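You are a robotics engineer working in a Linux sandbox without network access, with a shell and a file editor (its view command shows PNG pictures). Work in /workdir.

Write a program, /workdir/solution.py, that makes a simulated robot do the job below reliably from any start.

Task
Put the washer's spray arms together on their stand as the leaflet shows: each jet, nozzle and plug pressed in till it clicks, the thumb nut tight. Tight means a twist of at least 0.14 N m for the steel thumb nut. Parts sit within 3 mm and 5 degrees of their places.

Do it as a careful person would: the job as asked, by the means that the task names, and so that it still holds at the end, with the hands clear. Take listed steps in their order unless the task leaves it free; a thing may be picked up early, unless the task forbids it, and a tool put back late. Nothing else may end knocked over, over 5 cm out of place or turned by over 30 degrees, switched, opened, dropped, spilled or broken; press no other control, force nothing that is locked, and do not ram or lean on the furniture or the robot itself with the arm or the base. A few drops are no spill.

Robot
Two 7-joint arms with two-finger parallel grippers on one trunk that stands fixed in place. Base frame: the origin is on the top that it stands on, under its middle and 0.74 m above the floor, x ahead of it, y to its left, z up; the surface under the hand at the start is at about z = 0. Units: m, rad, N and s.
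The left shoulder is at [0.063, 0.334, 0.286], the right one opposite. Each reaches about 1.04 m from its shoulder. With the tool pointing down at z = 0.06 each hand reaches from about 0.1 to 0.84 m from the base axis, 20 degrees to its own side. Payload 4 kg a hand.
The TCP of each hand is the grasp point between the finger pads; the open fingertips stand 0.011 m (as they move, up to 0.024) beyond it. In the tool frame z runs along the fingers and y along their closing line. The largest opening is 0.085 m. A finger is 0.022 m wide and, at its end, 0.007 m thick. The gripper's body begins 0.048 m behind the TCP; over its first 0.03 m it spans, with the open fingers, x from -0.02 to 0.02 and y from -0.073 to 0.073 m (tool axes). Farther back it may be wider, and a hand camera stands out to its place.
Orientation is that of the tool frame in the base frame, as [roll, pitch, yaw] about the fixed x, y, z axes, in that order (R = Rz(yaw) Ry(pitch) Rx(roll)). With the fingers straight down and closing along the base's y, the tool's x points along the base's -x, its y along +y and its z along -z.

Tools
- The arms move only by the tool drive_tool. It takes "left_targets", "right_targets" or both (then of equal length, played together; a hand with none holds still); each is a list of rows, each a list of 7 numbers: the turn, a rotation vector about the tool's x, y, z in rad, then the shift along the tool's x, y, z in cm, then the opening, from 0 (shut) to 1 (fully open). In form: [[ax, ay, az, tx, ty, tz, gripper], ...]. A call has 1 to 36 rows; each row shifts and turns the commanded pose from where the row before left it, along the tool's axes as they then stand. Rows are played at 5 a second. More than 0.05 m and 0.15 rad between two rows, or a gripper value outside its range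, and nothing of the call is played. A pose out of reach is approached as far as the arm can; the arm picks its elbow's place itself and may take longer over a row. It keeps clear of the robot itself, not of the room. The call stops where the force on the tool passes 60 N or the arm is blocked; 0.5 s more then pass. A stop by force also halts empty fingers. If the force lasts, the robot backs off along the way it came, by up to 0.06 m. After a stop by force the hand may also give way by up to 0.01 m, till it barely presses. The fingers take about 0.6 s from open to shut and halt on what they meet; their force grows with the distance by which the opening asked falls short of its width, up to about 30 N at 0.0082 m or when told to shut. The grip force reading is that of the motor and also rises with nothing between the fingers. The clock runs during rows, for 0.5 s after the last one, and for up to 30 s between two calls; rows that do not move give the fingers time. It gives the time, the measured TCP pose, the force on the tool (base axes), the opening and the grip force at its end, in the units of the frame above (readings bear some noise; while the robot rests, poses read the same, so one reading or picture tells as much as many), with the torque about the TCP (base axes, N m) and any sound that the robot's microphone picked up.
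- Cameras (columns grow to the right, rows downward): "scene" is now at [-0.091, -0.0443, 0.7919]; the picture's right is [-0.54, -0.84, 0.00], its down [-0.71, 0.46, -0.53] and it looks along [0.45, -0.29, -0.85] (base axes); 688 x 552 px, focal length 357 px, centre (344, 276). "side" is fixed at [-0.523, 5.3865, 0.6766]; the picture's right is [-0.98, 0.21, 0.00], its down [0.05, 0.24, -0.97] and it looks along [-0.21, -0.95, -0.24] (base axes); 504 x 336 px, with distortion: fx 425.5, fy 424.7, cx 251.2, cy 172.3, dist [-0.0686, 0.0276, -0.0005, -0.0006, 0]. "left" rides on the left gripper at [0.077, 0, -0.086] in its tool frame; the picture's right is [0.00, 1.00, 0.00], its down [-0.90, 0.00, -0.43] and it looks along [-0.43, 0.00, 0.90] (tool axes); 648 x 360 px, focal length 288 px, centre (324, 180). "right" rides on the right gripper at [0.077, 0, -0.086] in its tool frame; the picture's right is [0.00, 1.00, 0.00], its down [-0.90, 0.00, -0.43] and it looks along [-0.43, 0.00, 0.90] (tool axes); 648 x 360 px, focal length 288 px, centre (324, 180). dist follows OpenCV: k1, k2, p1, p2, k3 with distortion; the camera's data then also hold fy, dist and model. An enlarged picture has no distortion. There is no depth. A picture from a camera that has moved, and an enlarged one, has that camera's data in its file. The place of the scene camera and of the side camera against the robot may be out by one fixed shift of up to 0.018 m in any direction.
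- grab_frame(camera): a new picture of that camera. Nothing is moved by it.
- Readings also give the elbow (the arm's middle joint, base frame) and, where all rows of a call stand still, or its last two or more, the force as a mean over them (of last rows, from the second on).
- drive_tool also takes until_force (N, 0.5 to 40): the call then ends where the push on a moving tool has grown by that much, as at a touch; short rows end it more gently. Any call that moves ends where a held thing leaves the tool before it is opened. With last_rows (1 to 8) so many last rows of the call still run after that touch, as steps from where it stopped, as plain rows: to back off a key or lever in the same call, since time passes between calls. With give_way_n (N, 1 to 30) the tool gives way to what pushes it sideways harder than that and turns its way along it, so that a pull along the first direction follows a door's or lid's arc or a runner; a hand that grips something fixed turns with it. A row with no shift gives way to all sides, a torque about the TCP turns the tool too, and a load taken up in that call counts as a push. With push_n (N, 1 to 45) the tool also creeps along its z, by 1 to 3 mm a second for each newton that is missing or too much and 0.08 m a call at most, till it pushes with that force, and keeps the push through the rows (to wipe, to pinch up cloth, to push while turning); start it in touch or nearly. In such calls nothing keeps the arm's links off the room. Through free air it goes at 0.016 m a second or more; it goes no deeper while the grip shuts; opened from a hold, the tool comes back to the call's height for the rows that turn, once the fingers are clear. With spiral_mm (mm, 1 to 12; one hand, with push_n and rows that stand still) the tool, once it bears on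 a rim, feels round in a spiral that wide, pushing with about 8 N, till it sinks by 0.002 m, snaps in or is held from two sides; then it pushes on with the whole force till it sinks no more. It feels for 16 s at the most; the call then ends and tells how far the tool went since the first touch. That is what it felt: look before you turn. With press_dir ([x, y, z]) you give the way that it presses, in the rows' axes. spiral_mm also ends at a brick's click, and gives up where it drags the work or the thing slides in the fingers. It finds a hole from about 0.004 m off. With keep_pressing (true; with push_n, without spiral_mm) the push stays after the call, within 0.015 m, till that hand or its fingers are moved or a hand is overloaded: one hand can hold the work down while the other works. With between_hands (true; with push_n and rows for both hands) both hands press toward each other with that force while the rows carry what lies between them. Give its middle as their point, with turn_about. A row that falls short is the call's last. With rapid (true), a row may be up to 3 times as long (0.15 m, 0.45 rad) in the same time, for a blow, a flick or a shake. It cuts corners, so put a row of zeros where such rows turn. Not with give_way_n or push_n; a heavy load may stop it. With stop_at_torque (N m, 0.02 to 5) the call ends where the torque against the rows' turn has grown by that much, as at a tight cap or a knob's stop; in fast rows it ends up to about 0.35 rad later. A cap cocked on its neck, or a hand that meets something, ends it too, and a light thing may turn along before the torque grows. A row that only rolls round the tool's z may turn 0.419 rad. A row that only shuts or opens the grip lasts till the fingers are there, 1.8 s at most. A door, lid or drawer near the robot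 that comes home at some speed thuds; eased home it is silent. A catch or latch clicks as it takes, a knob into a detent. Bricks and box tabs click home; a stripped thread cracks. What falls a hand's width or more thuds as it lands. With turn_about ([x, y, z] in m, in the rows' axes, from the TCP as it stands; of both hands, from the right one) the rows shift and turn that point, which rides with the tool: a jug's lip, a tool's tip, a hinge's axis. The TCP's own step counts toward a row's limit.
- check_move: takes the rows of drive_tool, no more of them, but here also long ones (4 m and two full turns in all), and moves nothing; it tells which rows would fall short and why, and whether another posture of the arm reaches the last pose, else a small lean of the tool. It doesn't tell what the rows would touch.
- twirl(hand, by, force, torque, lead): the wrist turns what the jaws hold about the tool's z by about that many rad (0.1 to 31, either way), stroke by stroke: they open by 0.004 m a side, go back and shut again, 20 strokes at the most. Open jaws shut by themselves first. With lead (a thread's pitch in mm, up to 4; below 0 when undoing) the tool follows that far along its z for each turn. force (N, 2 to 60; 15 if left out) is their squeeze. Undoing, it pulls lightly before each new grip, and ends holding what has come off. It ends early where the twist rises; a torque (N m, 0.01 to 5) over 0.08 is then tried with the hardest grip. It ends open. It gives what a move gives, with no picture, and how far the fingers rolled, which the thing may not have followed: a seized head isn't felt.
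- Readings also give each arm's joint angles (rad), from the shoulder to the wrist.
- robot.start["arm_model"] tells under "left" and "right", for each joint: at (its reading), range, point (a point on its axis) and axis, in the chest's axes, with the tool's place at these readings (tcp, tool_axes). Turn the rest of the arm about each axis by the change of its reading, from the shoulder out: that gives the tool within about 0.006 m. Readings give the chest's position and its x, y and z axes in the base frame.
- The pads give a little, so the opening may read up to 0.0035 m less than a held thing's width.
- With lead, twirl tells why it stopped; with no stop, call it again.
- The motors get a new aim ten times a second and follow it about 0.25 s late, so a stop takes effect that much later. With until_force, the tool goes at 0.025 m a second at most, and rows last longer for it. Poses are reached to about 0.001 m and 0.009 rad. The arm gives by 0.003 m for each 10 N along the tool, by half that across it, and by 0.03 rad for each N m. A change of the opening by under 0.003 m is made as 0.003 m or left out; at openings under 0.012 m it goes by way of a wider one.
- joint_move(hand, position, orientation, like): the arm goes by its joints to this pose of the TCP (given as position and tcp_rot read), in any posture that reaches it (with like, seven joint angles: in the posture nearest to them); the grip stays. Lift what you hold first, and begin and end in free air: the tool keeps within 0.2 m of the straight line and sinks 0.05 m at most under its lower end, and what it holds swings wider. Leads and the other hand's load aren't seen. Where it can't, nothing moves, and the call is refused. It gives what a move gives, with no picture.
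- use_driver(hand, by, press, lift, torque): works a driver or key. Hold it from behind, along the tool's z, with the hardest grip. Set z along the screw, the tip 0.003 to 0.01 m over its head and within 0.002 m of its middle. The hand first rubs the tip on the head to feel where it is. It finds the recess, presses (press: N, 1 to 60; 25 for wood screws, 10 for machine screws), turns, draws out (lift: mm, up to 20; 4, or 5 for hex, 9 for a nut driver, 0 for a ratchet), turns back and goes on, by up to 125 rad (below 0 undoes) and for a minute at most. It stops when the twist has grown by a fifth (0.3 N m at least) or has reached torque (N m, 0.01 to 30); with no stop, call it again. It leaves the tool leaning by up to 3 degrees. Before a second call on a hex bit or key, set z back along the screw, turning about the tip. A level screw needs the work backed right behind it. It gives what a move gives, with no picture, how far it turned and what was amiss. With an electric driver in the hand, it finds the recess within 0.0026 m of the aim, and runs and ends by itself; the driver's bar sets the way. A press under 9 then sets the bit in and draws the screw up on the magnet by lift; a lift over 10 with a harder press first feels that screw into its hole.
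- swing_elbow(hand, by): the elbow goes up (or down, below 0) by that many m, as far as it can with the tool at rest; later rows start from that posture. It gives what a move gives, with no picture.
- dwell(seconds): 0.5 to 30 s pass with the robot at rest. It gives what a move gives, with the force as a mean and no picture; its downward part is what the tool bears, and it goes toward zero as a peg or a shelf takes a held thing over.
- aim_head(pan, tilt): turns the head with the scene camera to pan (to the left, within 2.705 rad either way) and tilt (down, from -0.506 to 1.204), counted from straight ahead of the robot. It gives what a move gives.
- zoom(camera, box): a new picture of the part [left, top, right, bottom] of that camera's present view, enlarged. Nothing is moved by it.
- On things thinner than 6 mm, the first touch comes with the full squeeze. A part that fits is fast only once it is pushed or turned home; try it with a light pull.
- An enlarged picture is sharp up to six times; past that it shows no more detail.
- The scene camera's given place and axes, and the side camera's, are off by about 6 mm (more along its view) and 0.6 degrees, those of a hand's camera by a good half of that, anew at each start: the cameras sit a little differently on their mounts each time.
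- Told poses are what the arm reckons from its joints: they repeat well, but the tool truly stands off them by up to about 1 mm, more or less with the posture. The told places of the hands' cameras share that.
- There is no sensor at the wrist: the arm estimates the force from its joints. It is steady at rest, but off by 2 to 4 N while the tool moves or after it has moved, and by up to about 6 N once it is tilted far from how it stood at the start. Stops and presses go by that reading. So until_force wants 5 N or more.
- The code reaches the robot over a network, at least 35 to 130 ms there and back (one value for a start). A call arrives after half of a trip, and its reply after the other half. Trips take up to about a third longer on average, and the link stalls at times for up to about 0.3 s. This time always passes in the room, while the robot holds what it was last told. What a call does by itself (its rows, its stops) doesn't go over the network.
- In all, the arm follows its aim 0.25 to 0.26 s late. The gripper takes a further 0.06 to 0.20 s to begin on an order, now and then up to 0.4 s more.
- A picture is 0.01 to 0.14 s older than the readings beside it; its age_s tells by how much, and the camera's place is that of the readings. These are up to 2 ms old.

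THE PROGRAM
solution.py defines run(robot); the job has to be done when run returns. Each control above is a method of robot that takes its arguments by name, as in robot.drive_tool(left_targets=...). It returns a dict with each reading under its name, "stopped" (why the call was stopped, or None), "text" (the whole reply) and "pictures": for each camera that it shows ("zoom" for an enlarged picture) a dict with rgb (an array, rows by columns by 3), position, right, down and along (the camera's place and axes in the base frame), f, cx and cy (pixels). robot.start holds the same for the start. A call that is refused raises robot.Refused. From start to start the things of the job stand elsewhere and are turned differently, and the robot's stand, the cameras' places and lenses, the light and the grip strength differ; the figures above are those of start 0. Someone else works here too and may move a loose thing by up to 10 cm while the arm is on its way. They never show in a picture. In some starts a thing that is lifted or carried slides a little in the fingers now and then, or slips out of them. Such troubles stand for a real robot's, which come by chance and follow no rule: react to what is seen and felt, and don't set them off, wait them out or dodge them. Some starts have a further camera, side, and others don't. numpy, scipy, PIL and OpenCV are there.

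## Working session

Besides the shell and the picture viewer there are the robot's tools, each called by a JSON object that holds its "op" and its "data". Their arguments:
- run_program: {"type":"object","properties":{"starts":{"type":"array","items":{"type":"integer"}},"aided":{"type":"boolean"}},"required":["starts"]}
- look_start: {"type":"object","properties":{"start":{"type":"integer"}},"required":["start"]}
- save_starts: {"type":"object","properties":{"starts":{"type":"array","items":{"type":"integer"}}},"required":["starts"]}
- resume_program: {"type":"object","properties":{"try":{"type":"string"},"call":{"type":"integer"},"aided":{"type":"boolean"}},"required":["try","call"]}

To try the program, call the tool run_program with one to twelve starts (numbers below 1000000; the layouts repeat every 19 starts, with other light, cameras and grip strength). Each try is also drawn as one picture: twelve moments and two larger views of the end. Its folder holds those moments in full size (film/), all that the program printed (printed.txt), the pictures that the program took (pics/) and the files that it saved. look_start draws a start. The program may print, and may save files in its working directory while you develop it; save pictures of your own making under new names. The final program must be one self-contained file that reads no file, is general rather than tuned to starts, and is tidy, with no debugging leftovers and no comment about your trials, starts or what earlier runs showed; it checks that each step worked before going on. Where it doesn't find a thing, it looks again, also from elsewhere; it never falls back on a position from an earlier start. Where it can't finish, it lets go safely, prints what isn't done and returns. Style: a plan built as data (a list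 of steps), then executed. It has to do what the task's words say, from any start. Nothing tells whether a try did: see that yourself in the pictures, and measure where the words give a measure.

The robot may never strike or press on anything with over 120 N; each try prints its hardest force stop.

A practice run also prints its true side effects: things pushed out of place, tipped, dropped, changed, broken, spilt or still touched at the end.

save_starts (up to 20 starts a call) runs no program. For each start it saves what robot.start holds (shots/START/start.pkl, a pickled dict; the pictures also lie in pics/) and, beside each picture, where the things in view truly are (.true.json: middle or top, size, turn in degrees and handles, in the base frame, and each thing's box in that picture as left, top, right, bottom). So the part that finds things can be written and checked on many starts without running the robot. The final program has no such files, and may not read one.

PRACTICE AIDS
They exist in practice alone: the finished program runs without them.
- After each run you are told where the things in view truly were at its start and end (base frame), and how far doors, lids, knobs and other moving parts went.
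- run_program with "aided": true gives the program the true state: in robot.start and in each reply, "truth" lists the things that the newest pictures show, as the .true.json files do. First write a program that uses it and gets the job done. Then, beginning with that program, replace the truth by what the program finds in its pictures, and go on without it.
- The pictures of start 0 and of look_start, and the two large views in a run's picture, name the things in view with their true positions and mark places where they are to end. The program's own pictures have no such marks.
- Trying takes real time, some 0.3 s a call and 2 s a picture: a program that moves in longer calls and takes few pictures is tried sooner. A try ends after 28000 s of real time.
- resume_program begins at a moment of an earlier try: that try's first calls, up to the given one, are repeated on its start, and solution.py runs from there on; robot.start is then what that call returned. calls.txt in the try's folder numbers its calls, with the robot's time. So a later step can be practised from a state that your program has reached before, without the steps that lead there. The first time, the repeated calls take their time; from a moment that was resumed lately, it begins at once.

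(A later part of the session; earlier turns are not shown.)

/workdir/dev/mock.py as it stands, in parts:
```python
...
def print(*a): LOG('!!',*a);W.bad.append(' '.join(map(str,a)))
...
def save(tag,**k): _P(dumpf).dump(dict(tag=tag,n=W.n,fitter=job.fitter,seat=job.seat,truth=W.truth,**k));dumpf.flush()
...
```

{"op": "run_program", "data": {"starts": [55,56,57,58,59,60,61,62,63,64,65,66]}}

```text
start 55: the program ran to its end; ended at 1766 s after 1019 calls; force stops 0; side effects: none; picture: runs/058_start55/film.png
truly, at the start (base frame, m): bearing ring middle [0.539, -0.007, 0.005], turned 50.0 degrees; wide wash arm middle [0.298, -0.118, 0.012], turned 4.0 degrees; spacer sleeve middle [0.529, -0.843, 0.011], turned -71.0 degrees; narrow rinse arm middle [0.172, -0.493, 0.008], turned 78.0 degrees; brass bush middle [0.393, -0.551, 0.004], turned -49.0 degrees; steel thumb nut middle [0.479, -0.567, 0.008], turned -19.0 degrees; red rinse nozzle middle [0.411, -0.516, 0.007], turned -15.0 degrees; red rinse nozzle middle [0.375, -0.664, 0.007], turned -88.0 degrees; red rinse nozzle middle [0.624, -0.727, 0.007], turned 42.0 degrees; red rinse nozzle middle [0.086, -0.635, 0.007], turned 59.0 degrees; blue wash jet middle [0.493, -0.189, 0.009], turned 170.0 degrees; blue wash jet middle [0.411, -0.268, 0.015], turned -60.0 degrees; blue wash jet middle [0.33, -0.222, 0.015], turned 109.0 degrees; blue wash jet middle [0.533, -0.072, 0.009], turned 176.0 degrees; orange wash jet middle [0.062, -0.055, 0.009], turned 8.0 degrees; orange wash jet middle [0.383, -0.196, 0.008], turned 44.0 degrees
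truly, at the end (base frame, m): bearing ring middle [0.374, -0.35, 0.029], turned 50.0 degrees; wide wash arm middle [0.374, -0.349, 0.046], turned -90.0 degrees; spacer sleeve middle [0.375, -0.35, 0.069], turned -116.0 degrees; narrow rinse arm middle [0.375, -0.349, 0.088], turned 90.0 degrees; brass bush middle [0.375, -0.35, 0.1], turned -49.0 degrees; steel thumb nut middle [0.374, -0.35, 0.112], turned -15.0 degrees; red rinse nozzle middle [0.317, -0.35, 0.1], turned 92.0 degrees; red rinse nozzle middle [0.268, -0.35, 0.099], turned -93.0 degrees; red rinse nozzle middle [0.432, -0.349, 0.099], turned 44.0 degrees; red rinse nozzle middle [0.48, -0.349, 0.099], turned 60.0 degrees; blue wash jet middle [0.373, -0.439, 0.055], turned 120.0 degrees; blue wash jet middle [0.374, -0.294, 0.055], turned 134.0 degrees; blue wash jet middle [0.373, -0.404, 0.055], turned -136.0 degrees; blue wash jet middle [0.374, -0.259, 0.055], turned -76.0 degrees; orange wash jet middle [0.373, -0.471, 0.055], turned -63.0 degrees; orange wash jet middle [0.374, -0.227, 0.055], turned 4.0 degrees
The spray arms are put together.

start 56: the program ran to its end; ended at 1801 s after 1060 calls; force stops 0; side effects: none; picture: runs/058_start56/film.png
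truly, at the start (base frame, m): bearing ring middle [0.422, 0.197, 0.005], turned -114.0 degrees; wide wash arm middle [0.198, 0.197, 0.012], turned 8.0 degrees; spacer sleeve middle [0.174, -0.299, 0.011], turned -64.0 degrees; narrow rinse arm middle [0.224, -0.234, 0.008], turned -87.0 degrees; brass bush middle [0.542, -0.06, 0.004], turned -174.0 degrees; steel thumb nut middle [0.142, -0.086, 0.008], turned -83.0 degrees; red rinse nozzle middle [0.645, -0.427, 0.007], turned -145.0 degrees; red rinse nozzle middle [0.278, -0.285, 0.007], turned 84.0 degrees; red rinse nozzle middle [0.526, -0.218, 0.007], turned -139.0 degrees; red rinse nozzle middle [0.427, -0.535, 0.007], turned -23.0 degrees; blue wash jet middle [0.362, -0.096, 0.015], turned 95.0 degrees; blue wash jet middle [0.487, 0.116, 0.009], turned 38.0 degrees; blue wash jet middle [0.337, 0.45, 0.009], turned -12.0 degrees; blue wash jet middle [0.182, 0.416, 0.009], turned -6.0 degrees; orange wash jet middle [0.549, 0.115, 0.009], turned -114.0 degrees; orange wash jet middle [0.479, 0.211, 0.009], turned 37.0 degrees
truly, at the end (base frame, m): bearing ring middle [0.374, -0.05, 0.029], turned -128.0 degrees; wide wash arm middle [0.374, -0.049, 0.046], turned 90.0 degrees; spacer sleeve middle [0.374, -0.05, 0.069], turned -64.0 degrees; narrow rinse arm middle [0.374, -0.05, 0.088], turned -89.0 degrees; brass bush middle [0.374, -0.05, 0.1], turned -175.0 degrees; steel thumb nut middle [0.374, -0.05, 0.112], turned -83.0 degrees; red rinse nozzle middle [0.316, -0.05, 0.099], turned -74.0 degrees; red rinse nozzle middle [0.432, -0.049, 0.099], turned 148.0 degrees; red rinse nozzle middle [0.268, -0.051, 0.099], turned -55.0 degrees; red rinse nozzle middle [0.48, -0.049, 0.099],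 turned 78.0 degrees; blue wash jet middle [0.374, 0.006, 0.055], turned 44.0 degrees; blue wash jet middle [0.375, -0.104, 0.055], turned -115.0 degrees; blue wash jet middle [0.374, 0.041, 0.055], turned -33.0 degrees; blue wash jet middle [0.375, -0.139, 0.056], turned 27.0 degrees; orange wash jet middle [0.375, -0.171, 0.055], turned -136.0 degrees; orange wash jet middle [0.374, 0.073, 0.055], turned 80.0 degrees
The spray arms are put together.

start 57: the program ran to its end; ended at 1721 s after 1048 calls; force stops 0; side effects: none; picture: runs/058_start57/film.png
truly, at the start (base frame, m): bearing ring middle [0.367, 0.008, 0.005], turned -168.0 degrees; wide wash arm middle [0.34, -0.239, 0.012], turned 12.0 degrees; spacer sleeve middle [0.504, -0.488, 0.011], turned 62.0 degrees; narrow rinse arm middle [0.13, -0.498, 0.008], turned 141.0 degrees; brass bush middle [0.397, -0.88, 0.004], turned -21.0 degrees; steel thumb nut middle [0.605, -0.815, 0.008], turned 159.0 degrees; red rinse nozzle middle [0.3, -0.622, 0.007], turned -102.0 degrees; red rinse nozzle middle [0.418, -0.417, 0.013], turned 101.0 degrees; red rinse nozzle middle [0.364, -0.627, 0.007], turned -66.0 degrees; blue wash jet middle [0.469, -0.112, 0.009], turned -151.0 degrees; blue wash jet middle [0.355, -0.381, 0.015], turned -18.0 degrees; blue wash jet middle [0.511, 0.022, 0.009], turned -102.0 degrees; blue wash jet middle [0.517, -0.112, 0.009], turned -55.0 degrees; orange wash jet middle [0.158, -0.127, 0.009], turned -36.0 degrees; orange wash jet middle [0.202, -0.346, 0.009], turned 114.0 degrees; black end plug middle [0.575, -0.103, 0.009], turned 74.0 degrees
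truly, at the end (base frame, m): bearing ring middle [0.374, -0.45, 0.029], turned 178.0 degrees; wide wash arm middle [0.374, -0.449, 0.046], turned -90.0 degrees; spacer sleeve middle [0.374, -0.449, 0.069], turned 62.0 degrees; narrow rinse arm middle [0.373, -0.449, 0.088], turned -90.0 degrees; brass bush middle [0.373, -0.45, 0.1], turned -20.0 degrees; steel thumb nut middle [0.374, -0.45, 0.112], turned -155.0 degrees; red rinse nozzle middle [0.267, -0.449, 0.099], turned 5.0 degrees; red rinse nozzle middle [0.479, -0.449, 0.099], turned -28.0 degrees; red rinse nozzle middle [0.431, -0.449, 0.099], turned -154.0 degrees; red rinse nozzle middle [0.315, -0.449, 0.099], turned 34.0 degrees; blue wash jet middle [0.374, -0.359, 0.055], turned 60.0 degrees; blue wash jet middle [0.373, -0.504, 0.055], turned -115.0 degrees; blue wash jet middle [0.373, -0.539, 0.055], turned -125.0 degrees; blue wash jet middle [0.374, -0.394, 0.055], turned -1.0 degrees; orange wash jet middle [0.373, -0.571, 0.055], turned -78.0 degrees; orange wash jet middle [0.375, -0.327, 0.055], turned 32.0 degrees
The spray arms are put together.

start 58: the program ran to its end; ended at 2077 s after 1116 calls; force stops 0; side effects: none; picture: runs/058_start58/film.png
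truly, at the start (base frame, m): bearing ring middle [0.514, 0.225, 0.005], turned 58.0 degrees; wide wash arm middle [0.293, 0.109, 0.012], turned -3.0 degrees; spacer sleeve middle [0.539, -0.237, 0.011], turned 83.0 degrees; narrow rinse arm middle [0.462, -0.437, 0.008], turned 42.0 degrees; steel thumb nut middle [0.516, -0.295, 0.008], turned -108.0 degrees; red rinse nozzle middle [0.583, -0.608, 0.007], turned -20.0 degrees; blue wash jet middle [0.434, 0.002, 0.008], turned 77.0 degrees; blue wash jet middle [0.437, -0.166, 0.014], turned -134.0 degrees; blue wash jet middle [0.082, 0.065, 0.009], turned -110.0 degrees; blue wash jet middle [0.187, 0.262, 0.009], turned -7.0 degrees; orange wash jet middle [0.035, 0.138, 0.009], turned 47.0 degrees; orange wash jet middle [0.525, -0.046, 0.009], turned 154.0 degrees; black end plug middle [0.332, -0.135, 0.015], turned 13.0 degrees; black end plug middle [0.445, 0.043, 0.009], turned 153.0 degrees; leaflet middle [0.687, -0.182, 0.133], turned -90.0 degrees; nozzle board middle [0.289, -0.505, 0.007], turned -90.0 degrees
truly, at the end (base frame, m): bearing ring middle [0.375, -0.15, 0.029], turned -17.0 degrees; wide wash arm middle [0.374, -0.149, 0.046], turned 90.0 degrees; spacer sleeve middle [0.374, -0.15, 0.069], turned 68.0 degrees; narrow rinse arm middle [0.373, -0.149, 0.088], turned 90.0 degrees; brass bush middle [0.374, -0.15, 0.1], turned -174.0 degrees; steel thumb nut middle [0.374, -0.15, 0.112], turned -108.0 degrees; red rinse nozzle middle [0.431, -0.15, 0.099], turned 136.0 degrees; red rinse nozzle middle [0.315, -0.149, 0.099], turned 72.0 degrees; red rinse nozzle middle [0.479, -0.15, 0.099], turned 40.0 degrees; blue wash jet middle [0.374, -0.204, 0.055], turned 102.0 degrees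; blue wash jet middle [0.374, -0.094, 0.055], turned 74.0 degrees; blue wash jet middle [0.375, -0.239, 0.055], turned 85.0 degrees; blue wash jet middle [0.373, -0.059, 0.055], turned -107.0 degrees; orange wash jet middle [0.375, -0.271, 0.055], turned 44.0 degrees; orange wash jet middle [0.373, -0.027, 0.055], turned -116.0 degrees; black end plug middle [0.375, -0.303, 0.054], turned 4.0 degrees
The spray arms are put together.

start 59: the program ran to its end; ended at 1670 s after 944 calls; force stops 0; side effects: none; picture: runs/058_start59/film.png
truly, at the start (base frame, m): bearing ring middle [0.506, -0.012, 0.005], turned 155.0 degrees; wide wash arm middle [0.393, 0.13, 0.012], turned -1.0 degrees; spacer sleeve middle [0.163, -0.274, 0.011], turned 7.0 degrees; narrow rinse arm middle [0.42, -0.366, 0.008], turned -91.0 degrees; brass bush middle [0.393, -0.509, 0.004], turned -68.0 degrees; steel thumb nut middle [0.466, -0.431, 0.008], turned 85.0 degrees; red rinse nozzle middle [0.301, -0.322, 0.007], turned -54.0 degrees; red rinse nozzle middle [0.265, -0.386, 0.007], turned 178.0 degrees; red rinse nozzle middle [0.527, -0.459, 0.007], turned -21.0 degrees; red rinse nozzle middle [0.137, -0.217, 0.007], turned 174.0 degrees; blue wash jet middle [0.145, 0.043, 0.009], turned 172.0 degrees; blue wash jet middle [0.211, -0.034, 0.009], turned -143.0 degrees; blue wash jet middle [0.324, 0.357, 0.009], turned 90.0 degrees; blue wash jet middle [0.359, -0.068, 0.015], turned -147.0 degrees; orange wash jet middle [0.188, 0.167, 0.009], turned -143.0 degrees; orange wash jet middle [0.439, 0.025, 0.009], turned 11.0 degrees
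truly, at the end (base frame, m): bearing ring middle [0.374, -0.149, 0.029], turned 109.0 degrees; wide wash arm middle [0.374, -0.15, 0.046], turned -90.0 degrees; spacer sleeve middle [0.374, -0.15, 0.069], turned 6.0 degrees; narrow rinse arm middle [0.374, -0.149, 0.088], turned -90.0 degrees; brass bush middle [0.374, -0.15, 0.1], turned -68.0 degrees; steel thumb nut middle [0.374, -0.15, 0.112], turned 85.0 degrees; red rinse nozzle middle [0.316, -0.149, 0.099], turned 14.0 degrees; red rinse nozzle middle [0.267, -0.15, 0.099], turned -41.0 degrees; red rinse nozzle middle [0.48, -0.149, 0.099], turned 44.0 degrees; red rinse nozzle middle [0.432, -0.149, 0.099], turned -179.0 degrees; blue wash jet middle [0.374, -0.205, 0.055], turned -75.0 degrees; blue wash jet middle [0.374, -0.24, 0.054], turned -74.0 degrees; blue wash jet middle [0.374, -0.06, 0.055], turned 89.0 degrees; blue wash jet middle [0.374, -0.095, 0.055], turned 56.0 degrees; orange wash jet middle [0.374, -0.029, 0.055], turned 164.0 degrees; orange wash jet middle [0.374, -0.272, 0.054], turned -61.0 degrees
keep the blue jet within reach: the fingers did not close on the blue jet
The spray arms are put together.

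start 60: the program ran to its end; ended at 1868 s after 1063 calls; force stops 0; side effects: none; picture: runs/058_start60/film.png
truly, at the start (base frame, m): bearing ring middle [0.37, -0.055, 0.005], turned -73.0 degrees; wide wash arm middle [0.361, 0.011, 0.012], turned -1.0 degrees; spacer sleeve middle [0.286, -0.719, 0.011], turned 59.0 degrees; narrow rinse arm middle [0.204, -0.457, 0.008], turned 84.0 degrees; brass bush middle [0.422, -0.486, 0.004], turned -92.0 degrees; steel thumb nut middle [0.437, -0.732, 0.008], turned 26.0 degrees; red rinse nozzle middle [0.374, -0.512, 0.007], turned 90.0 degrees; red rinse nozzle middle [0.515, -0.517, 0.007], turned 0.0 degrees; red rinse nozzle middle [0.526, -0.629, 0.007], turned -129.0 degrees; red rinse nozzle middle [0.378, -0.607, 0.007], turned 8.0 degrees; blue wash jet middle [0.461, -0.099, 0.013], turned 91.0 degrees; blue wash jet middle [0.482, 0.121, 0.009], turned 108.0 degrees; blue wash jet middle [0.11, 0.167, 0.009], turned 44.0 degrees; blue wash jet middle [0.27, -0.184, 0.015], turned 90.0 degrees; orange wash jet middle [0.214, -0.195, 0.009], turned -112.0 degrees; orange wash jet middle [0.103, -0.18, 0.009], turned 154.0 degrees
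truly, at the end (base frame, m): bearing ring middle [0.373, -0.25, 0.029], turned -88.0 degrees; wide wash arm middle [0.374, -0.249, 0.046], turned 90.0 degrees; spacer sleeve middle [0.374, -0.249, 0.069], turned 75.0 degrees; narrow rinse arm middle [0.374, -0.249, 0.088], turned 90.0 degrees; brass bush middle [0.374, -0.25, 0.1], turned -92.0 degrees; steel thumb nut middle [0.374, -0.25, 0.112], turned 25.0 degrees; red rinse nozzle middle [0.432, -0.249, 0.099], turned 88.0 degrees; red rinse nozzle middle [0.48, -0.249, 0.099], turned -8.0 degrees; red rinse nozzle middle [0.316, -0.249, 0.1], turned -16.0 degrees; red rinse nozzle middle [0.268, -0.249, 0.099], turned 63.0 degrees; blue wash jet middle [0.375, -0.159, 0.054], turned 22.0 degrees; blue wash jet middle [0.374, -0.194, 0.055], turned 106.0 degrees; blue wash jet middle [0.374, -0.304, 0.055], turned -167.0 degrees; blue wash jet middle [0.373, -0.339, 0.055], turned 63.0 degrees; orange wash jet middle [0.373, -0.371, 0.055], turned -141.0 degrees; orange wash jet middle [0.375, -0.127, 0.054], turned 180.0 degrees
keep the blue jet within reach: there is no way to take the blue jet
fit the orange jet: the left arm was stopped: stopped (left hand): the held thing left the tool; the commanded pose is now the measured one
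the orange jet has slipped from the fingers
The spray arms are put together.

start 61: the program ran to its end; ended at 2004 s after 1095 calls; force stops 0; side effects: none; picture: runs/058_start61/film.png
truly, at the start (base frame, m): bearing ring middle [0.566, 0.299, 0.005], turned -34.0 degrees; wide wash arm middle [0.17, 0.15, 0.012], turned 173.0 degrees; spacer sleeve middle [0.323, -0.238, 0.011], turned -90.0 degrees; narrow rinse arm middle [0.286, -0.294, 0.008], turned -94.0 degrees; brass bush middle [0.409, -0.36, 0.004], turned 130.0 degrees; steel thumb nut middle [0.292, -0.441, 0.008], turned -17.0 degrees; red rinse nozzle middle [0.109, -0.216, 0.007], turned 45.0 degrees; red rinse nozzle middle [0.241, -0.229, 0.007], turned -128.0 degrees; blue wash jet middle [0.138, -0.019, 0.009], turned -3.0 degrees; blue wash jet middle [0.424, 0.246, 0.009], turned -11.0 degrees; blue wash jet middle [0.124, 0.222, 0.009], turned -39.0 degrees; orange wash jet middle [0.318, -0.019, 0.015], turned -21.0 degrees; orange wash jet middle [0.355, 0.331, 0.009], turned 11.0 degrees; black end plug middle [0.229, 0.435, 0.009], turned -33.0 degrees; black end plug middle [0.356, 0.409, 0.009], turned -57.0 degrees; leaflet middle [0.543, -0.002, 0.133], turned -97.0 degrees
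truly, at the end (base frame, m): bearing ring middle [0.274, -0.05, 0.029], turned -108.0 degrees; wide wash arm middle [0.274, -0.051, 0.046], turned -90.0 degrees; spacer sleeve middle [0.274, -0.049, 0.069], turned -90.0 degrees; narrow rinse arm middle [0.273, -0.05, 0.088], turned -91.0 degrees; brass bush middle [0.274, -0.05, 0.1], turned 130.0 degrees; steel thumb nut middle [0.274, -0.05, 0.112], turned -17.0 degrees; red rinse nozzle middle [0.167, -0.048, 0.099], turned 42.0 degrees; red rinse nozzle middle [0.331, -0.051, 0.099], turned 168.0 degrees; red rinse nozzle middle [0.379, -0.051, 0.099], turned 56.0 degrees; red rinse nozzle middle [0.215, -0.049, 0.099], turned 3.0 degrees; blue wash jet middle [0.273, 0.039, 0.055], turned 60.0 degrees; blue wash jet middle [0.274, -0.105, 0.055], turned 34.0 degrees; blue wash jet middle [0.274, 0.004, 0.055], turned 14.0 degrees; blue wash jet middle [0.275, -0.141, 0.054], turned 140.0 degrees; orange wash jet middle [0.273, 0.071, 0.055], turned 49.0 degrees; orange wash jet middle [0.275, -0.172, 0.055], turned -33.0 degrees
The spray arms are put together.

start 62: the program ran to its end; ended at 1916 s after 1063 calls; force stops 0; side effects: none; picture: runs/058_start62/film.png
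truly, at the start (base frame, m): bearing ring middle [0.177, 0.149, 0.005], turned -132.0 degrees; wide wash arm middle [0.392, 0.104, 0.012], turned -2.0 degrees; spacer sleeve middle [0.388, -0.657, 0.011], turned -137.0 degrees; narrow rinse arm middle [0.432, -0.307, 0.008], turned -79.0 degrees; brass bush middle [0.503, -0.529, 0.004], turned -82.0 degrees; steel thumb nut middle [0.133, -0.138, 0.008], turned -38.0 degrees; red rinse nozzle middle [0.475, -0.44, 0.007], turned -85.0 degrees; red rinse nozzle middle [0.22, -0.204, 0.007], turned -136.0 degrees; red rinse nozzle middle [0.234, -0.303, 0.007], turned -169.0 degrees; blue wash jet middle [0.16, -0.05, 0.009], turned 16.0 degrees; blue wash jet middle [0.495, 0.052, 0.009], turned 98.0 degrees; blue wash jet middle [0.095, 0.125, 0.009], turned 39.0 degrees; blue wash jet middle [0.554, 0.254, 0.009], turned -18.0 degrees; orange wash jet middle [0.383, 0.317, 0.009], turned 167.0 degrees; orange wash jet middle [0.21, -0.014, 0.009], turned -66.0 degrees; black end plug middle [0.407, -0.11, 0.015], turned 0.0 degrees
truly, at the end (base frame, m): wide wash arm middle [0.375, -0.15, 0.046], turned -90.0 degrees; spacer sleeve middle [0.374, -0.15, 0.069], turned -137.0 degrees; narrow rinse arm middle [0.374, -0.149, 0.088], turned -90.0 degrees; brass bush middle [0.375, -0.15, 0.1], turned -83.0 degrees; steel thumb nut middle [0.374, -0.15, 0.112], turned -39.0 degrees; red rinse nozzle middle [0.268, -0.149, 0.099], turned 42.0 degrees; red rinse nozzle middle [0.432, -0.149, 0.099], turned -88.0 degrees; red rinse nozzle middle [0.316, -0.149, 0.099], turned 62.0 degrees; red rinse nozzle middle [0.48, -0.149, 0.099], turned 47.0 degrees; blue wash jet middle [0.374, -0.06, 0.055], turned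 41.0 degrees; blue wash jet middle [0.374, -0.095, 0.055], turned 135.0 degrees; blue wash jet middle [0.375, -0.24, 0.055], turned -146.0 degrees; blue wash jet middle [0.375, -0.205, 0.055], turned -14.0 degrees; orange wash jet middle [0.375, -0.272, 0.054], turned 46.0 degrees; orange wash jet middle [0.374, -0.028, 0.055], turned -49.0 degrees; black end plug middle [0.374, 0.004, 0.054], turned 28.0 degrees
fit the blue jet: the right arm was stopped: stopped (right hand): the held thing left the tool; the commanded pose is now the measured one
the blue jet has slipped from the fingers
The spray arms are put together.

start 63: the program ran to its end; ended at 1849 s after 1030 calls; force stops 0; side effects: none; picture: runs/058_start63/film.png
truly, at the start (base frame, m): bearing ring middle [0.524, -0.351, 0.005], turned -170.0 degrees; wide wash arm middle [0.384, -0.2, 0.012], turned 0.0 degrees; narrow rinse arm middle [0.094, -0.512, 0.008], turned 145.0 degrees; brass bush middle [0.38, -0.891, 0.004], turned 20.0 degrees; steel thumb nut middle [0.503, -0.543, 0.008], turned 21.0 degrees; red rinse nozzle middle [0.344, -0.408, 0.013], turned 12.0 degrees; red rinse nozzle middle [0.424, -0.551, 0.013], turned 67.0 degrees; red rinse nozzle middle [0.435, -0.625, 0.007], turned -21.0 degrees; blue wash jet middle [0.181, -0.18, 0.009], turned -156.0 degrees; blue wash jet middle [0.419, -0.416, 0.015], turned 90.0 degrees; blue wash jet middle [0.33, 0.023, 0.009], turned -152.0 degrees; blue wash jet middle [0.579, -0.015, 0.009], turned 25.0 degrees; orange wash jet middle [0.427, -0.28, 0.009], turned 36.0 degrees; orange wash jet middle [0.628, -0.093, 0.009], turned -51.0 degrees; black end plug middle [0.216, -0.28, 0.009], turned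 124.0 degrees; black end plug middle [0.491, -0.273, 0.009], turned -143.0 degrees
truly, at the end (base frame, m): bearing ring middle [0.374, -0.451, 0.029], turned -168.0 degrees; wide wash arm middle [0.374, -0.45, 0.046], turned -90.0 degrees; spacer sleeve middle [0.374, -0.45, 0.069], turned -14.0 degrees; narrow rinse arm middle [0.374, -0.449, 0.088], turned -90.0 degrees; brass bush middle [0.374, -0.45, 0.1], turned 20.0 degrees; steel thumb nut middle [0.374, -0.45, 0.112], turned 21.0 degrees; red rinse nozzle middle [0.48, -0.449, 0.099], turned 142.0 degrees; red rinse nozzle middle [0.316, -0.449, 0.099], turned 59.0 degrees; red rinse nozzle middle [0.432, -0.449, 0.099], turned 55.0 degrees; red rinse nozzle middle [0.268, -0.45, 0.099], turned -64.0 degrees; blue wash jet middle [0.375, -0.36, 0.055], turned 59.0 degrees; blue wash jet middle [0.374, -0.54, 0.055], turned -115.0 degrees; blue wash jet middle [0.374, -0.505, 0.056], turned -136.0 degrees; blue wash jet middle [0.375, -0.395, 0.055], turned 60.0 degrees; orange wash jet middle [0.374, -0.572, 0.055], turned 105.0 degrees; orange wash jet middle [0.375, -0.328, 0.055], turned -1.0 degrees
fit the wash arm: the fingers met something by the wash arm
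fit the blue jet: the blue jet does not show in its place
fit the blue jet: the left arm was stopped: stopped (left hand): the held thing left the tool; the commanded pose is now the measured one
the blue jet has slipped from the fingers
The spray arms are put together.

start 64: the program ran to its end; ended at 1836 s after 1005 calls; force stops 0; side effects: none; picture: runs/058_start64/film.png
truly, at the start (base frame, m): bearing ring middle [0.416, 0.279, 0.005], turned -101.0 degrees; wide wash arm middle [0.358, 0.145, 0.012], turned 0.0 degrees; narrow rinse arm middle [0.161, -0.128, 0.008], turned 176.0 degrees; brass bush middle [0.305, -0.289, 0.004], turned -151.0 degrees; steel thumb nut middle [0.533, -0.536, 0.008], turned 26.0 degrees; red rinse nozzle middle [0.376, -0.161, 0.013], turned -177.0 degrees; red rinse nozzle middle [0.218, -0.266, 0.007], turned -121.0 degrees; red rinse nozzle middle [0.319, -0.162, 0.013], turned -140.0 degrees; red rinse nozzle middle [0.355, -0.105, 0.013], turned -112.0 degrees; blue wash jet middle [0.272, 0.404, 0.009], turned -79.0 degrees; blue wash jet middle [0.483, 0.203, 0.009], turned -65.0 degrees; blue wash jet middle [0.326, -0.051, 0.015], turned 51.0 degrees; blue wash jet middle [0.324, 0.075, 0.009], turned -81.0 degrees; orange wash jet middle [0.074, 0.128, 0.009], turned 135.0 degrees; orange wash jet middle [0.533, 0.262, 0.009], turned 4.0 degrees; black end plug middle [0.151, 0.268, 0.009], turned -177.0 degrees
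truly, at the end (base frame, m): bearing ring middle [0.324, -0.099, 0.029], turned -115.0 degrees; wide wash arm middle [0.324, -0.1, 0.046], turned -90.0 degrees; spacer sleeve middle [0.324, -0.099, 0.069], turned 148.0 degrees; narrow rinse arm middle [0.323, -0.099, 0.088], turned -90.0 degrees; brass bush middle [0.324, -0.1, 0.1], turned -151.0 degrees; steel thumb nut middle [0.324, -0.1, 0.112], turned 22.0 degrees; red rinse nozzle middle [0.265, -0.099, 0.099], turned -34.0 degrees; red rinse nozzle middle [0.429, -0.099, 0.099], turned 76.0 degrees; red rinse nozzle middle [0.217, -0.099, 0.099], turned 64.0 degrees; red rinse nozzle middle [0.381, -0.099, 0.099], turned -149.0 degrees; blue wash jet middle [0.325, -0.19, 0.055], turned -64.0 degrees; blue wash jet middle [0.324, -0.01, 0.055], turned 88.0 degrees; blue wash jet middle [0.324, -0.045, 0.055], turned -11.0 degrees; blue wash jet middle [0.325, -0.155, 0.055], turned -72.0 degrees; orange wash jet middle [0.325, -0.222, 0.055], turned 93.0 degrees; orange wash jet middle [0.324, 0.022, 0.055], turned 15.0 degrees
The spray arms are put together.

start 65: the program ran to its end; ended at 1742 s after 1065 calls; force stops 0; side effects: none; picture: runs/058_start65/film.png
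truly, at the start (base frame, m): bearing ring middle [0.524, 0.062, 0.005], turned 32.0 degrees; wide wash arm middle [0.127, 0.101, 0.012], turned 96.0 degrees; spacer sleeve middle [0.405, -0.295, 0.011], turned 136.0 degrees; narrow rinse arm middle [0.286, -0.173, 0.008], turned 70.0 degrees; brass bush middle [0.3, -0.497, 0.004], turned -7.0 degrees; steel thumb nut middle [0.484, -0.288, 0.008], turned 12.0 degrees; red rinse nozzle middle [0.517, -0.235, 0.007], turned -78.0 degrees; red rinse nozzle middle [0.464, -0.346, 0.007], turned 36.0 degrees; red rinse nozzle middle [0.491, -0.161, 0.007], turned -99.0 degrees; red rinse nozzle middle [0.551, -0.154, 0.007], turned -60.0 degrees; blue wash jet middle [0.368, 0.218, 0.009], turned -2.0 degrees; blue wash jet middle [0.238, 0.48, 0.009], turned -53.0 degrees; blue wash jet middle [0.485, 0.187, 0.009], turned 41.0 degrees; blue wash jet middle [0.305, 0.259, 0.009], turned -20.0 degrees; orange wash jet middle [0.588, 0.405, 0.009], turned -122.0 degrees; orange wash jet middle [0.148, 0.361, 0.009], turned 27.0 degrees
truly, at the end (base frame, m): bearing ring middle [0.374, 0.0, 0.029], turned 47.0 degrees; wide wash arm middle [0.374, 0.001, 0.046], turned 90.0 degrees; spacer sleeve middle [0.373, 0.0, 0.069], turned 136.0 degrees; narrow rinse arm middle [0.373, -0.001, 0.088], turned 90.0 degrees; brass bush middle [0.374, 0.0, 0.1], turned -8.0 degrees; steel thumb nut middle [0.374, 0.0, 0.112], turned 13.0 degrees; red rinse nozzle middle [0.431, 0.0, 0.099], turned -104.0 degrees; red rinse nozzle middle [0.267, 0.0, 0.099], turned -4.0 degrees; red rinse nozzle middle [0.479, -0.001, 0.099], turned -89.0 degrees; red rinse nozzle middle [0.315, 0.0, 0.099], turned -43.0 degrees; blue wash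 jet middle [0.374, 0.091, 0.055], turned 171.0 degrees; blue wash jet middle [0.374, -0.089, 0.055], turned -64.0 degrees; blue wash jet middle [0.374, 0.056, 0.055], turned 108.0 degrees; blue wash jet middle [0.374, -0.055, 0.055], turned 36.0 degrees; orange wash jet middle [0.374, 0.123, 0.055], turned -105.0 degrees; orange wash jet middle [0.375, -0.121, 0.055], turned -107.0 degrees
fit the wash arm: the fingers did not close on the wash arm
The spray arms are put together.

start 66: the program ran to its end; ended at 1753 s after 989 calls; force stops 0; side effects: none; picture: runs/058_start66/film.png
truly, at the start (base frame, m): bearing ring middle [0.49, 0.455, 0.005], turned -167.0 degrees; wide wash arm middle [0.294, 0.366, 0.012], turned -5.0 degrees; spacer sleeve middle [0.327, -0.301, 0.011], turned 110.0 degrees; narrow rinse arm middle [0.187, 0.053, 0.008], turned 29.0 degrees; brass bush middle [0.458, -0.127, 0.004], turned -89.0 degrees; steel thumb nut middle [0.467, -0.241, 0.008], turned 26.0 degrees; red rinse nozzle middle [0.353, -0.083, 0.007], turned 75.0 degrees; red rinse nozzle middle [0.345, -0.034, 0.007], turned 83.0 degrees; red rinse nozzle middle [0.111, -0.101, 0.007], turned -59.0 degrees; red rinse nozzle middle [0.377, -0.343, 0.007], turned -68.0 degrees; blue wash jet middle [0.343, 0.598, 0.009], turned -95.0 degrees; blue wash jet middle [0.542, 0.31, 0.009], turned -58.0 degrees; orange wash jet middle [0.52, 0.363, 0.009], turned -44.0 degrees; orange wash jet middle [0.444, 0.6, 0.009], turned 68.0 degrees; black end plug middle [0.382, 0.636, 0.009], turned 117.0 degrees; black end plug middle [0.341, 0.223, 0.015], turned 110.0 degrees
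truly, at the end (base frame, m): bearing ring middle [0.374, 0.149, 0.029], turned -91.0 degrees; wide wash arm middle [0.374, 0.149, 0.046], turned -90.0 degrees; spacer sleeve middle [0.375, 0.15, 0.069], turned 110.0 degrees; narrow rinse arm middle [0.373, 0.15, 0.088], turned 90.0 degrees; brass bush middle [0.374, 0.149, 0.1], turned -89.0 degrees; steel thumb nut middle [0.374, 0.15, 0.112], turned 135.0 degrees; red rinse nozzle middle [0.315, 0.15, 0.099], turned 59.0 degrees; red rinse nozzle middle [0.431, 0.15, 0.099], turned 89.0 degrees; red rinse nozzle middle [0.479, 0.151, 0.1], turned -55.0 degrees; red rinse nozzle middle [0.267, 0.15, 0.099], turned -48.0 degrees; blue wash jet middle [0.374, 0.205, 0.055], turned -1.0 degrees; blue wash jet middle [0.374, 0.239, 0.055], turned -1.0 degrees; blue wash jet middle [0.374, 0.059, 0.055], turned -66.0 degrees; blue wash jet middle [0.374, 0.095, 0.055], turned -126.0 degrees; orange wash jet middle [0.373, 0.028, 0.055], turned -116.0 degrees; orange wash jet middle [0.374, 0.271, 0.054], turned 76.0 degrees
fit the blue jet: the left arm was stopped: stopped (left hand): the held thing left the tool; the commanded pose is now the measured one
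the blue jet has slipped from the fingers
fit the rinse arm: the right arm was stopped: stopped (right hand): the held thing left the tool; the commanded pose is now the measured one
the rinse arm has slipped from the fingers
fit the thumb nut: the left arm was stopped: stopped in row 2 (left hand): the held thing left the tool; the commanded pose is now the measured one
the thumb nut has slipped from the fingers
The spray arms are put together.
```

```bash
cd /workdir; cmp solution.py runs/058_start66/solution.py && echo "same program"; ls runs/058_start55 runs/058_start55/film; grep -n "twirl" runs/058_start55/calls.txt | tail -4 | cut -c1-400; grep -c -i click runs/058_start55/calls.txt; tail -3 runs/058_start55/calls.txt | cut -c1-300
```

```text
same program
runs/058_start55:
calls.txt
film
film.png
pics
printed.txt
solution.py

runs/058_start55/film:
00_0s.png
01_86s.png
02_135s.png
03_241s.png
04_309s.png
05_438s.png
06_542s.png
07_747s.png
08_944s.png
09_1289s.png
10_1512s.png
11_1766s.png
1006:1006 1630.3 s twirl
1008:1008 1703.1 s twirl
1010:1010 1743.0 s twirl
1012:1012 1756.4 s twirl
0
1014 1757.2 s zoom
1015 1761.7 s joint_move
1016 1765.7 s joint_move
```

View /workdir/runs/058_start66/film.png

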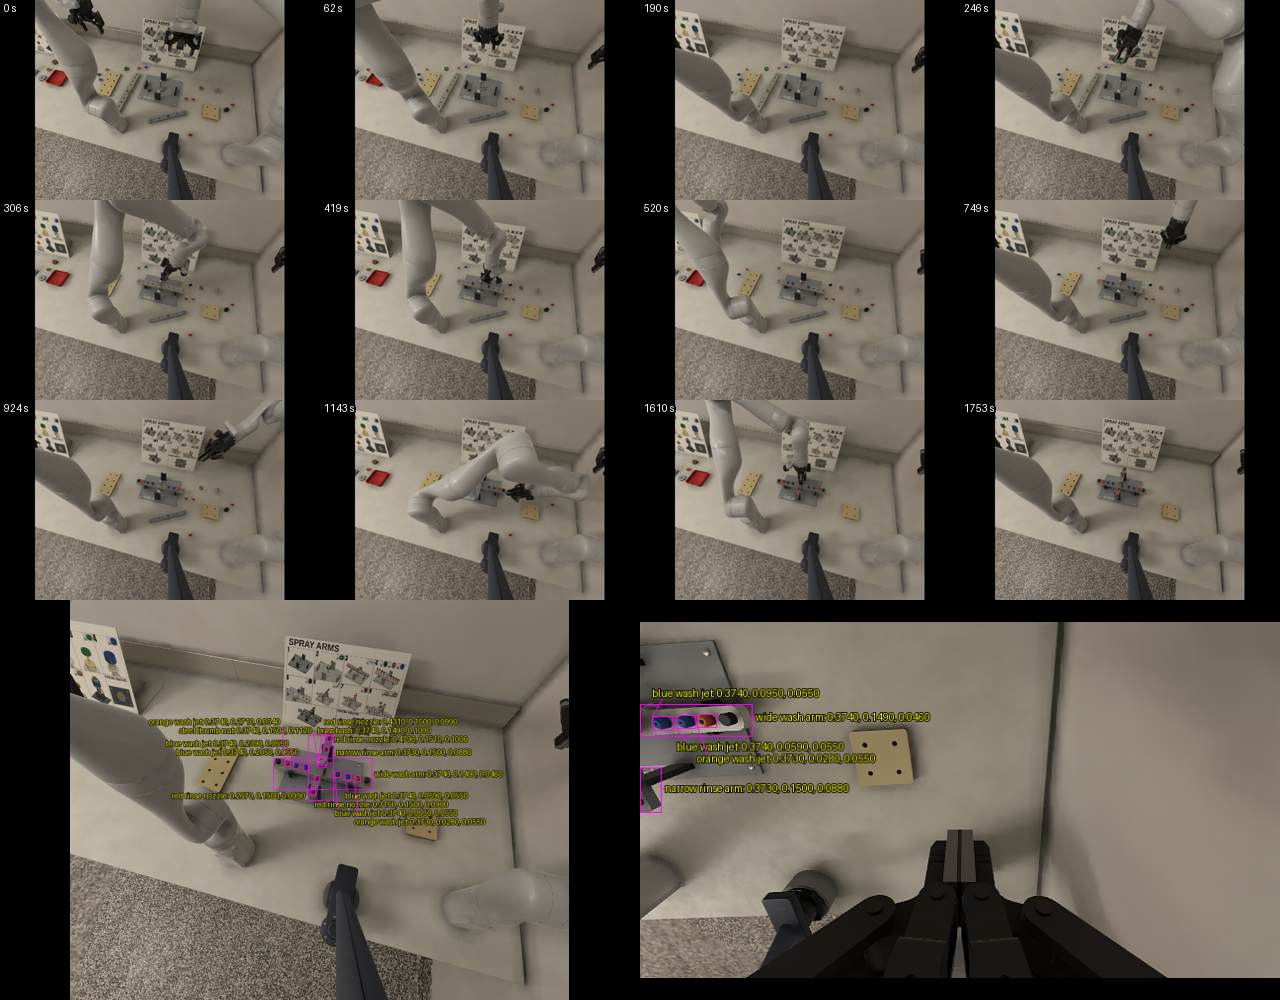

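```bash
cd /workdir && cat > /tmp/e1.py <<'P'
import glob,cv2,numpy as np
from PIL import Image
ims=[]
for s in range(55,67):
    f=sorted(glob.glob(f'runs/058_start{s}/film/*.png'))[-1]
    im=np.array(Image.open(f).convert('RGB'))
    a=im.astype(float)+8
    blue=(a[...,2]>1.6*a[...,0])&(a[...,2]>45)
    red=(a[...,0]>2.0*a[...,1])&(a[...,0]>60)
    g=lambda m:cv2.GaussianBlur(m.astype(np.float32),(0,0),16)
    sc=np.minimum(g(blue),0.02)*np.minimum(g(red),0.02)*g(blue)**.3
    y,x=np.unravel_index(sc.argmax(),sc.shape)
    w,h=200,150
    x0=int(np.clip(x-w/2,0,im.shape[1]-w));y0=int(np.clip(y-h/2,0,im.shape[0]-h))
    c=cv2.resize(im[y0:y0+h,x0:x0+w],(480,360),interpolation=cv2.INTER_CUBIC)
    c=np.clip(c*(150/np.median(c)),0,255).astype(np.uint8)
    cv2.putText(c,str(s),(5,22),0,.7,(0,255,0),2);ims.append(c);print(s,im.shape,x,y)
Image.fromarray(np.vstack([np.hstack(ims[i:i+4]) for i in (0,4,8)])).save('pics/end058.png')
P
python3 /tmp/e1.py
```

```text
55 (400, 640, 3) 357 178
56 (400, 640, 3) 323 182
57 (400, 640, 3) 327 180
58 (400, 640, 3) 305 169
59 (400, 640, 3) 369 159
60 (400, 640, 3) 302 178
61 (400, 640, 3) 315 179
62 (400, 640, 3) 316 149
63 (400, 640, 3) 320 186
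64 (400, 640, 3) 327 183
65 (400, 640, 3) 323 169
66 (400, 640, 3) 315 176
```

View /workdir/pics/end058.png

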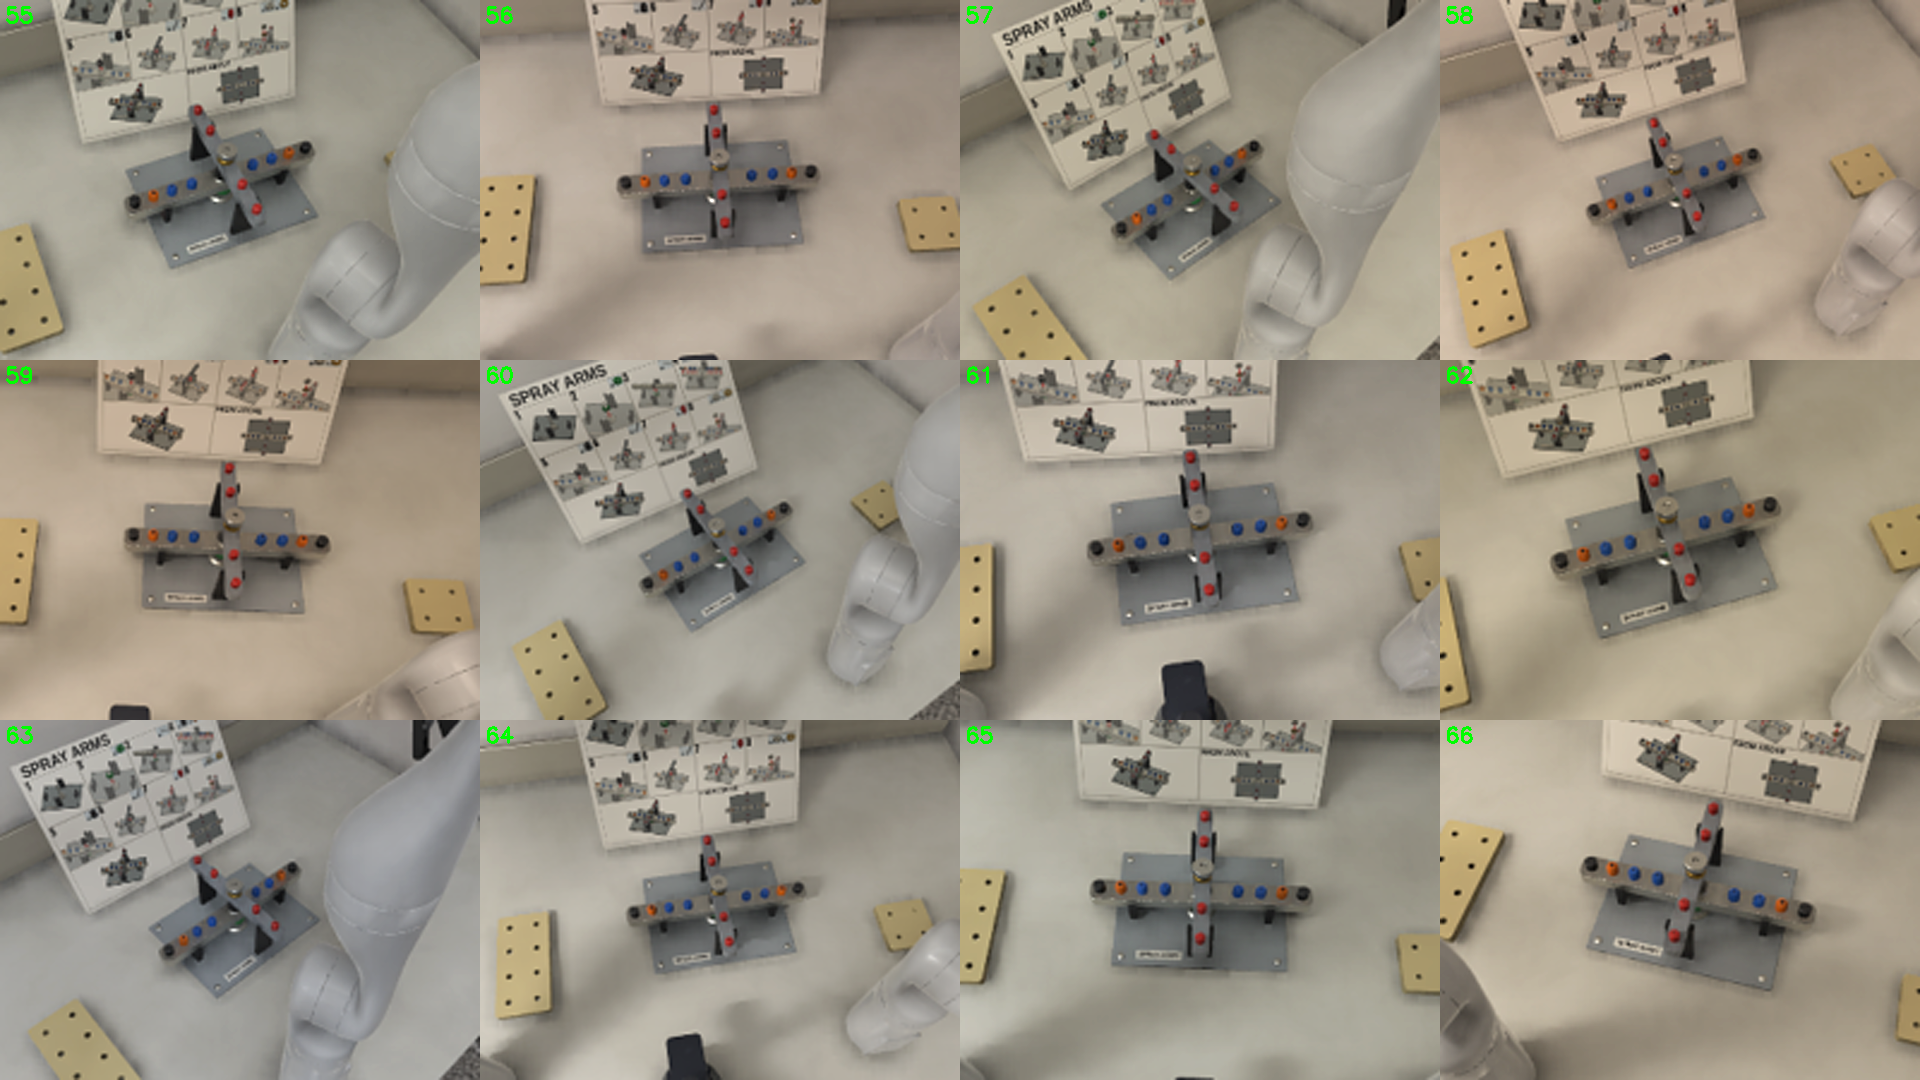

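```bash
cd /workdir && grep -n "#" solution.py | grep -v -- "-----" | cut -c1-150; echo; grep -n -i "\btrial\|\btry [0-9]\|start [0-9]\|earlier run\|debug\|TODO\|truth\|open(\|np.load\|np.save\|imread\|imwrite" solution.py; echo; grep -n "print(" solution.py | cut -c1-140; head -16 solution.py
```

```text
1027:LEAFLET_MARGIN = 0.007  # the blank strip along its foot, before which a part still shows
1391:    post = None  # the pose in which the arm holds the work down for the other one
1399:        self.pose = self.measured()  # where the tool is taken to be: the rows of a move start from there
1405:    # readings
1434:    # pictures
1474:    # room
1507:    # motion
1671:# `lie` is the part's pose once the fingers have closed and drawn it straight.
1823:# How a camera is held to look round: its height, how far it looks ahead of straight down, and its turn.
1942:DROP = 0.012  # how high over the table a part may be let go
1944:ROUNDABOUT = 20.0  # the cost of a berth from which a part has to be moved once more
1946:# The tool goes straight from `hover` to `pose` with the fingers at `opening`; from the hover its camera sees `watch`.
1947:# It then takes the thing by a grasp, or else sweeps it along a way. The other hand has to bear on the point `brace`.
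2035:    # fitting
2103:    # taking and laying down
2323:CATCH = 2000.0  # what a peg's catch resists with, in N for each m of depth
2325:HOME = 0.0035  # how high over its seat a picture may show a part that is home
2391:    # taking and laying down
2502:    # fitting
2813:# A part, and its seat in the stand's frame: x, y and z in mm, and its turn.
2828:# Where a hand goes to look for the stand: the share of its reach that it keeps, its height, and the x that it looks at.


2779:        print(f"the {part.kind.name} has slipped from the fingers")
2918:            print(f"{step.what}: {setback}")
2928:    print("Not done: " + "; ".join(step.what for step in undone) if undone else "The spray arms are put together.")
"""Put the washer's spray arms together on their stand, as the leaflet shows."""
import contextlib
import copy
import functools
import heapq
import itertools
import math
import re
from collections import namedtuple

import cv2
import numpy as np
from scipy import ndimage
from scipy.spatial.transform import Rotation

# ---------------------------------------------------------------- geometry
```

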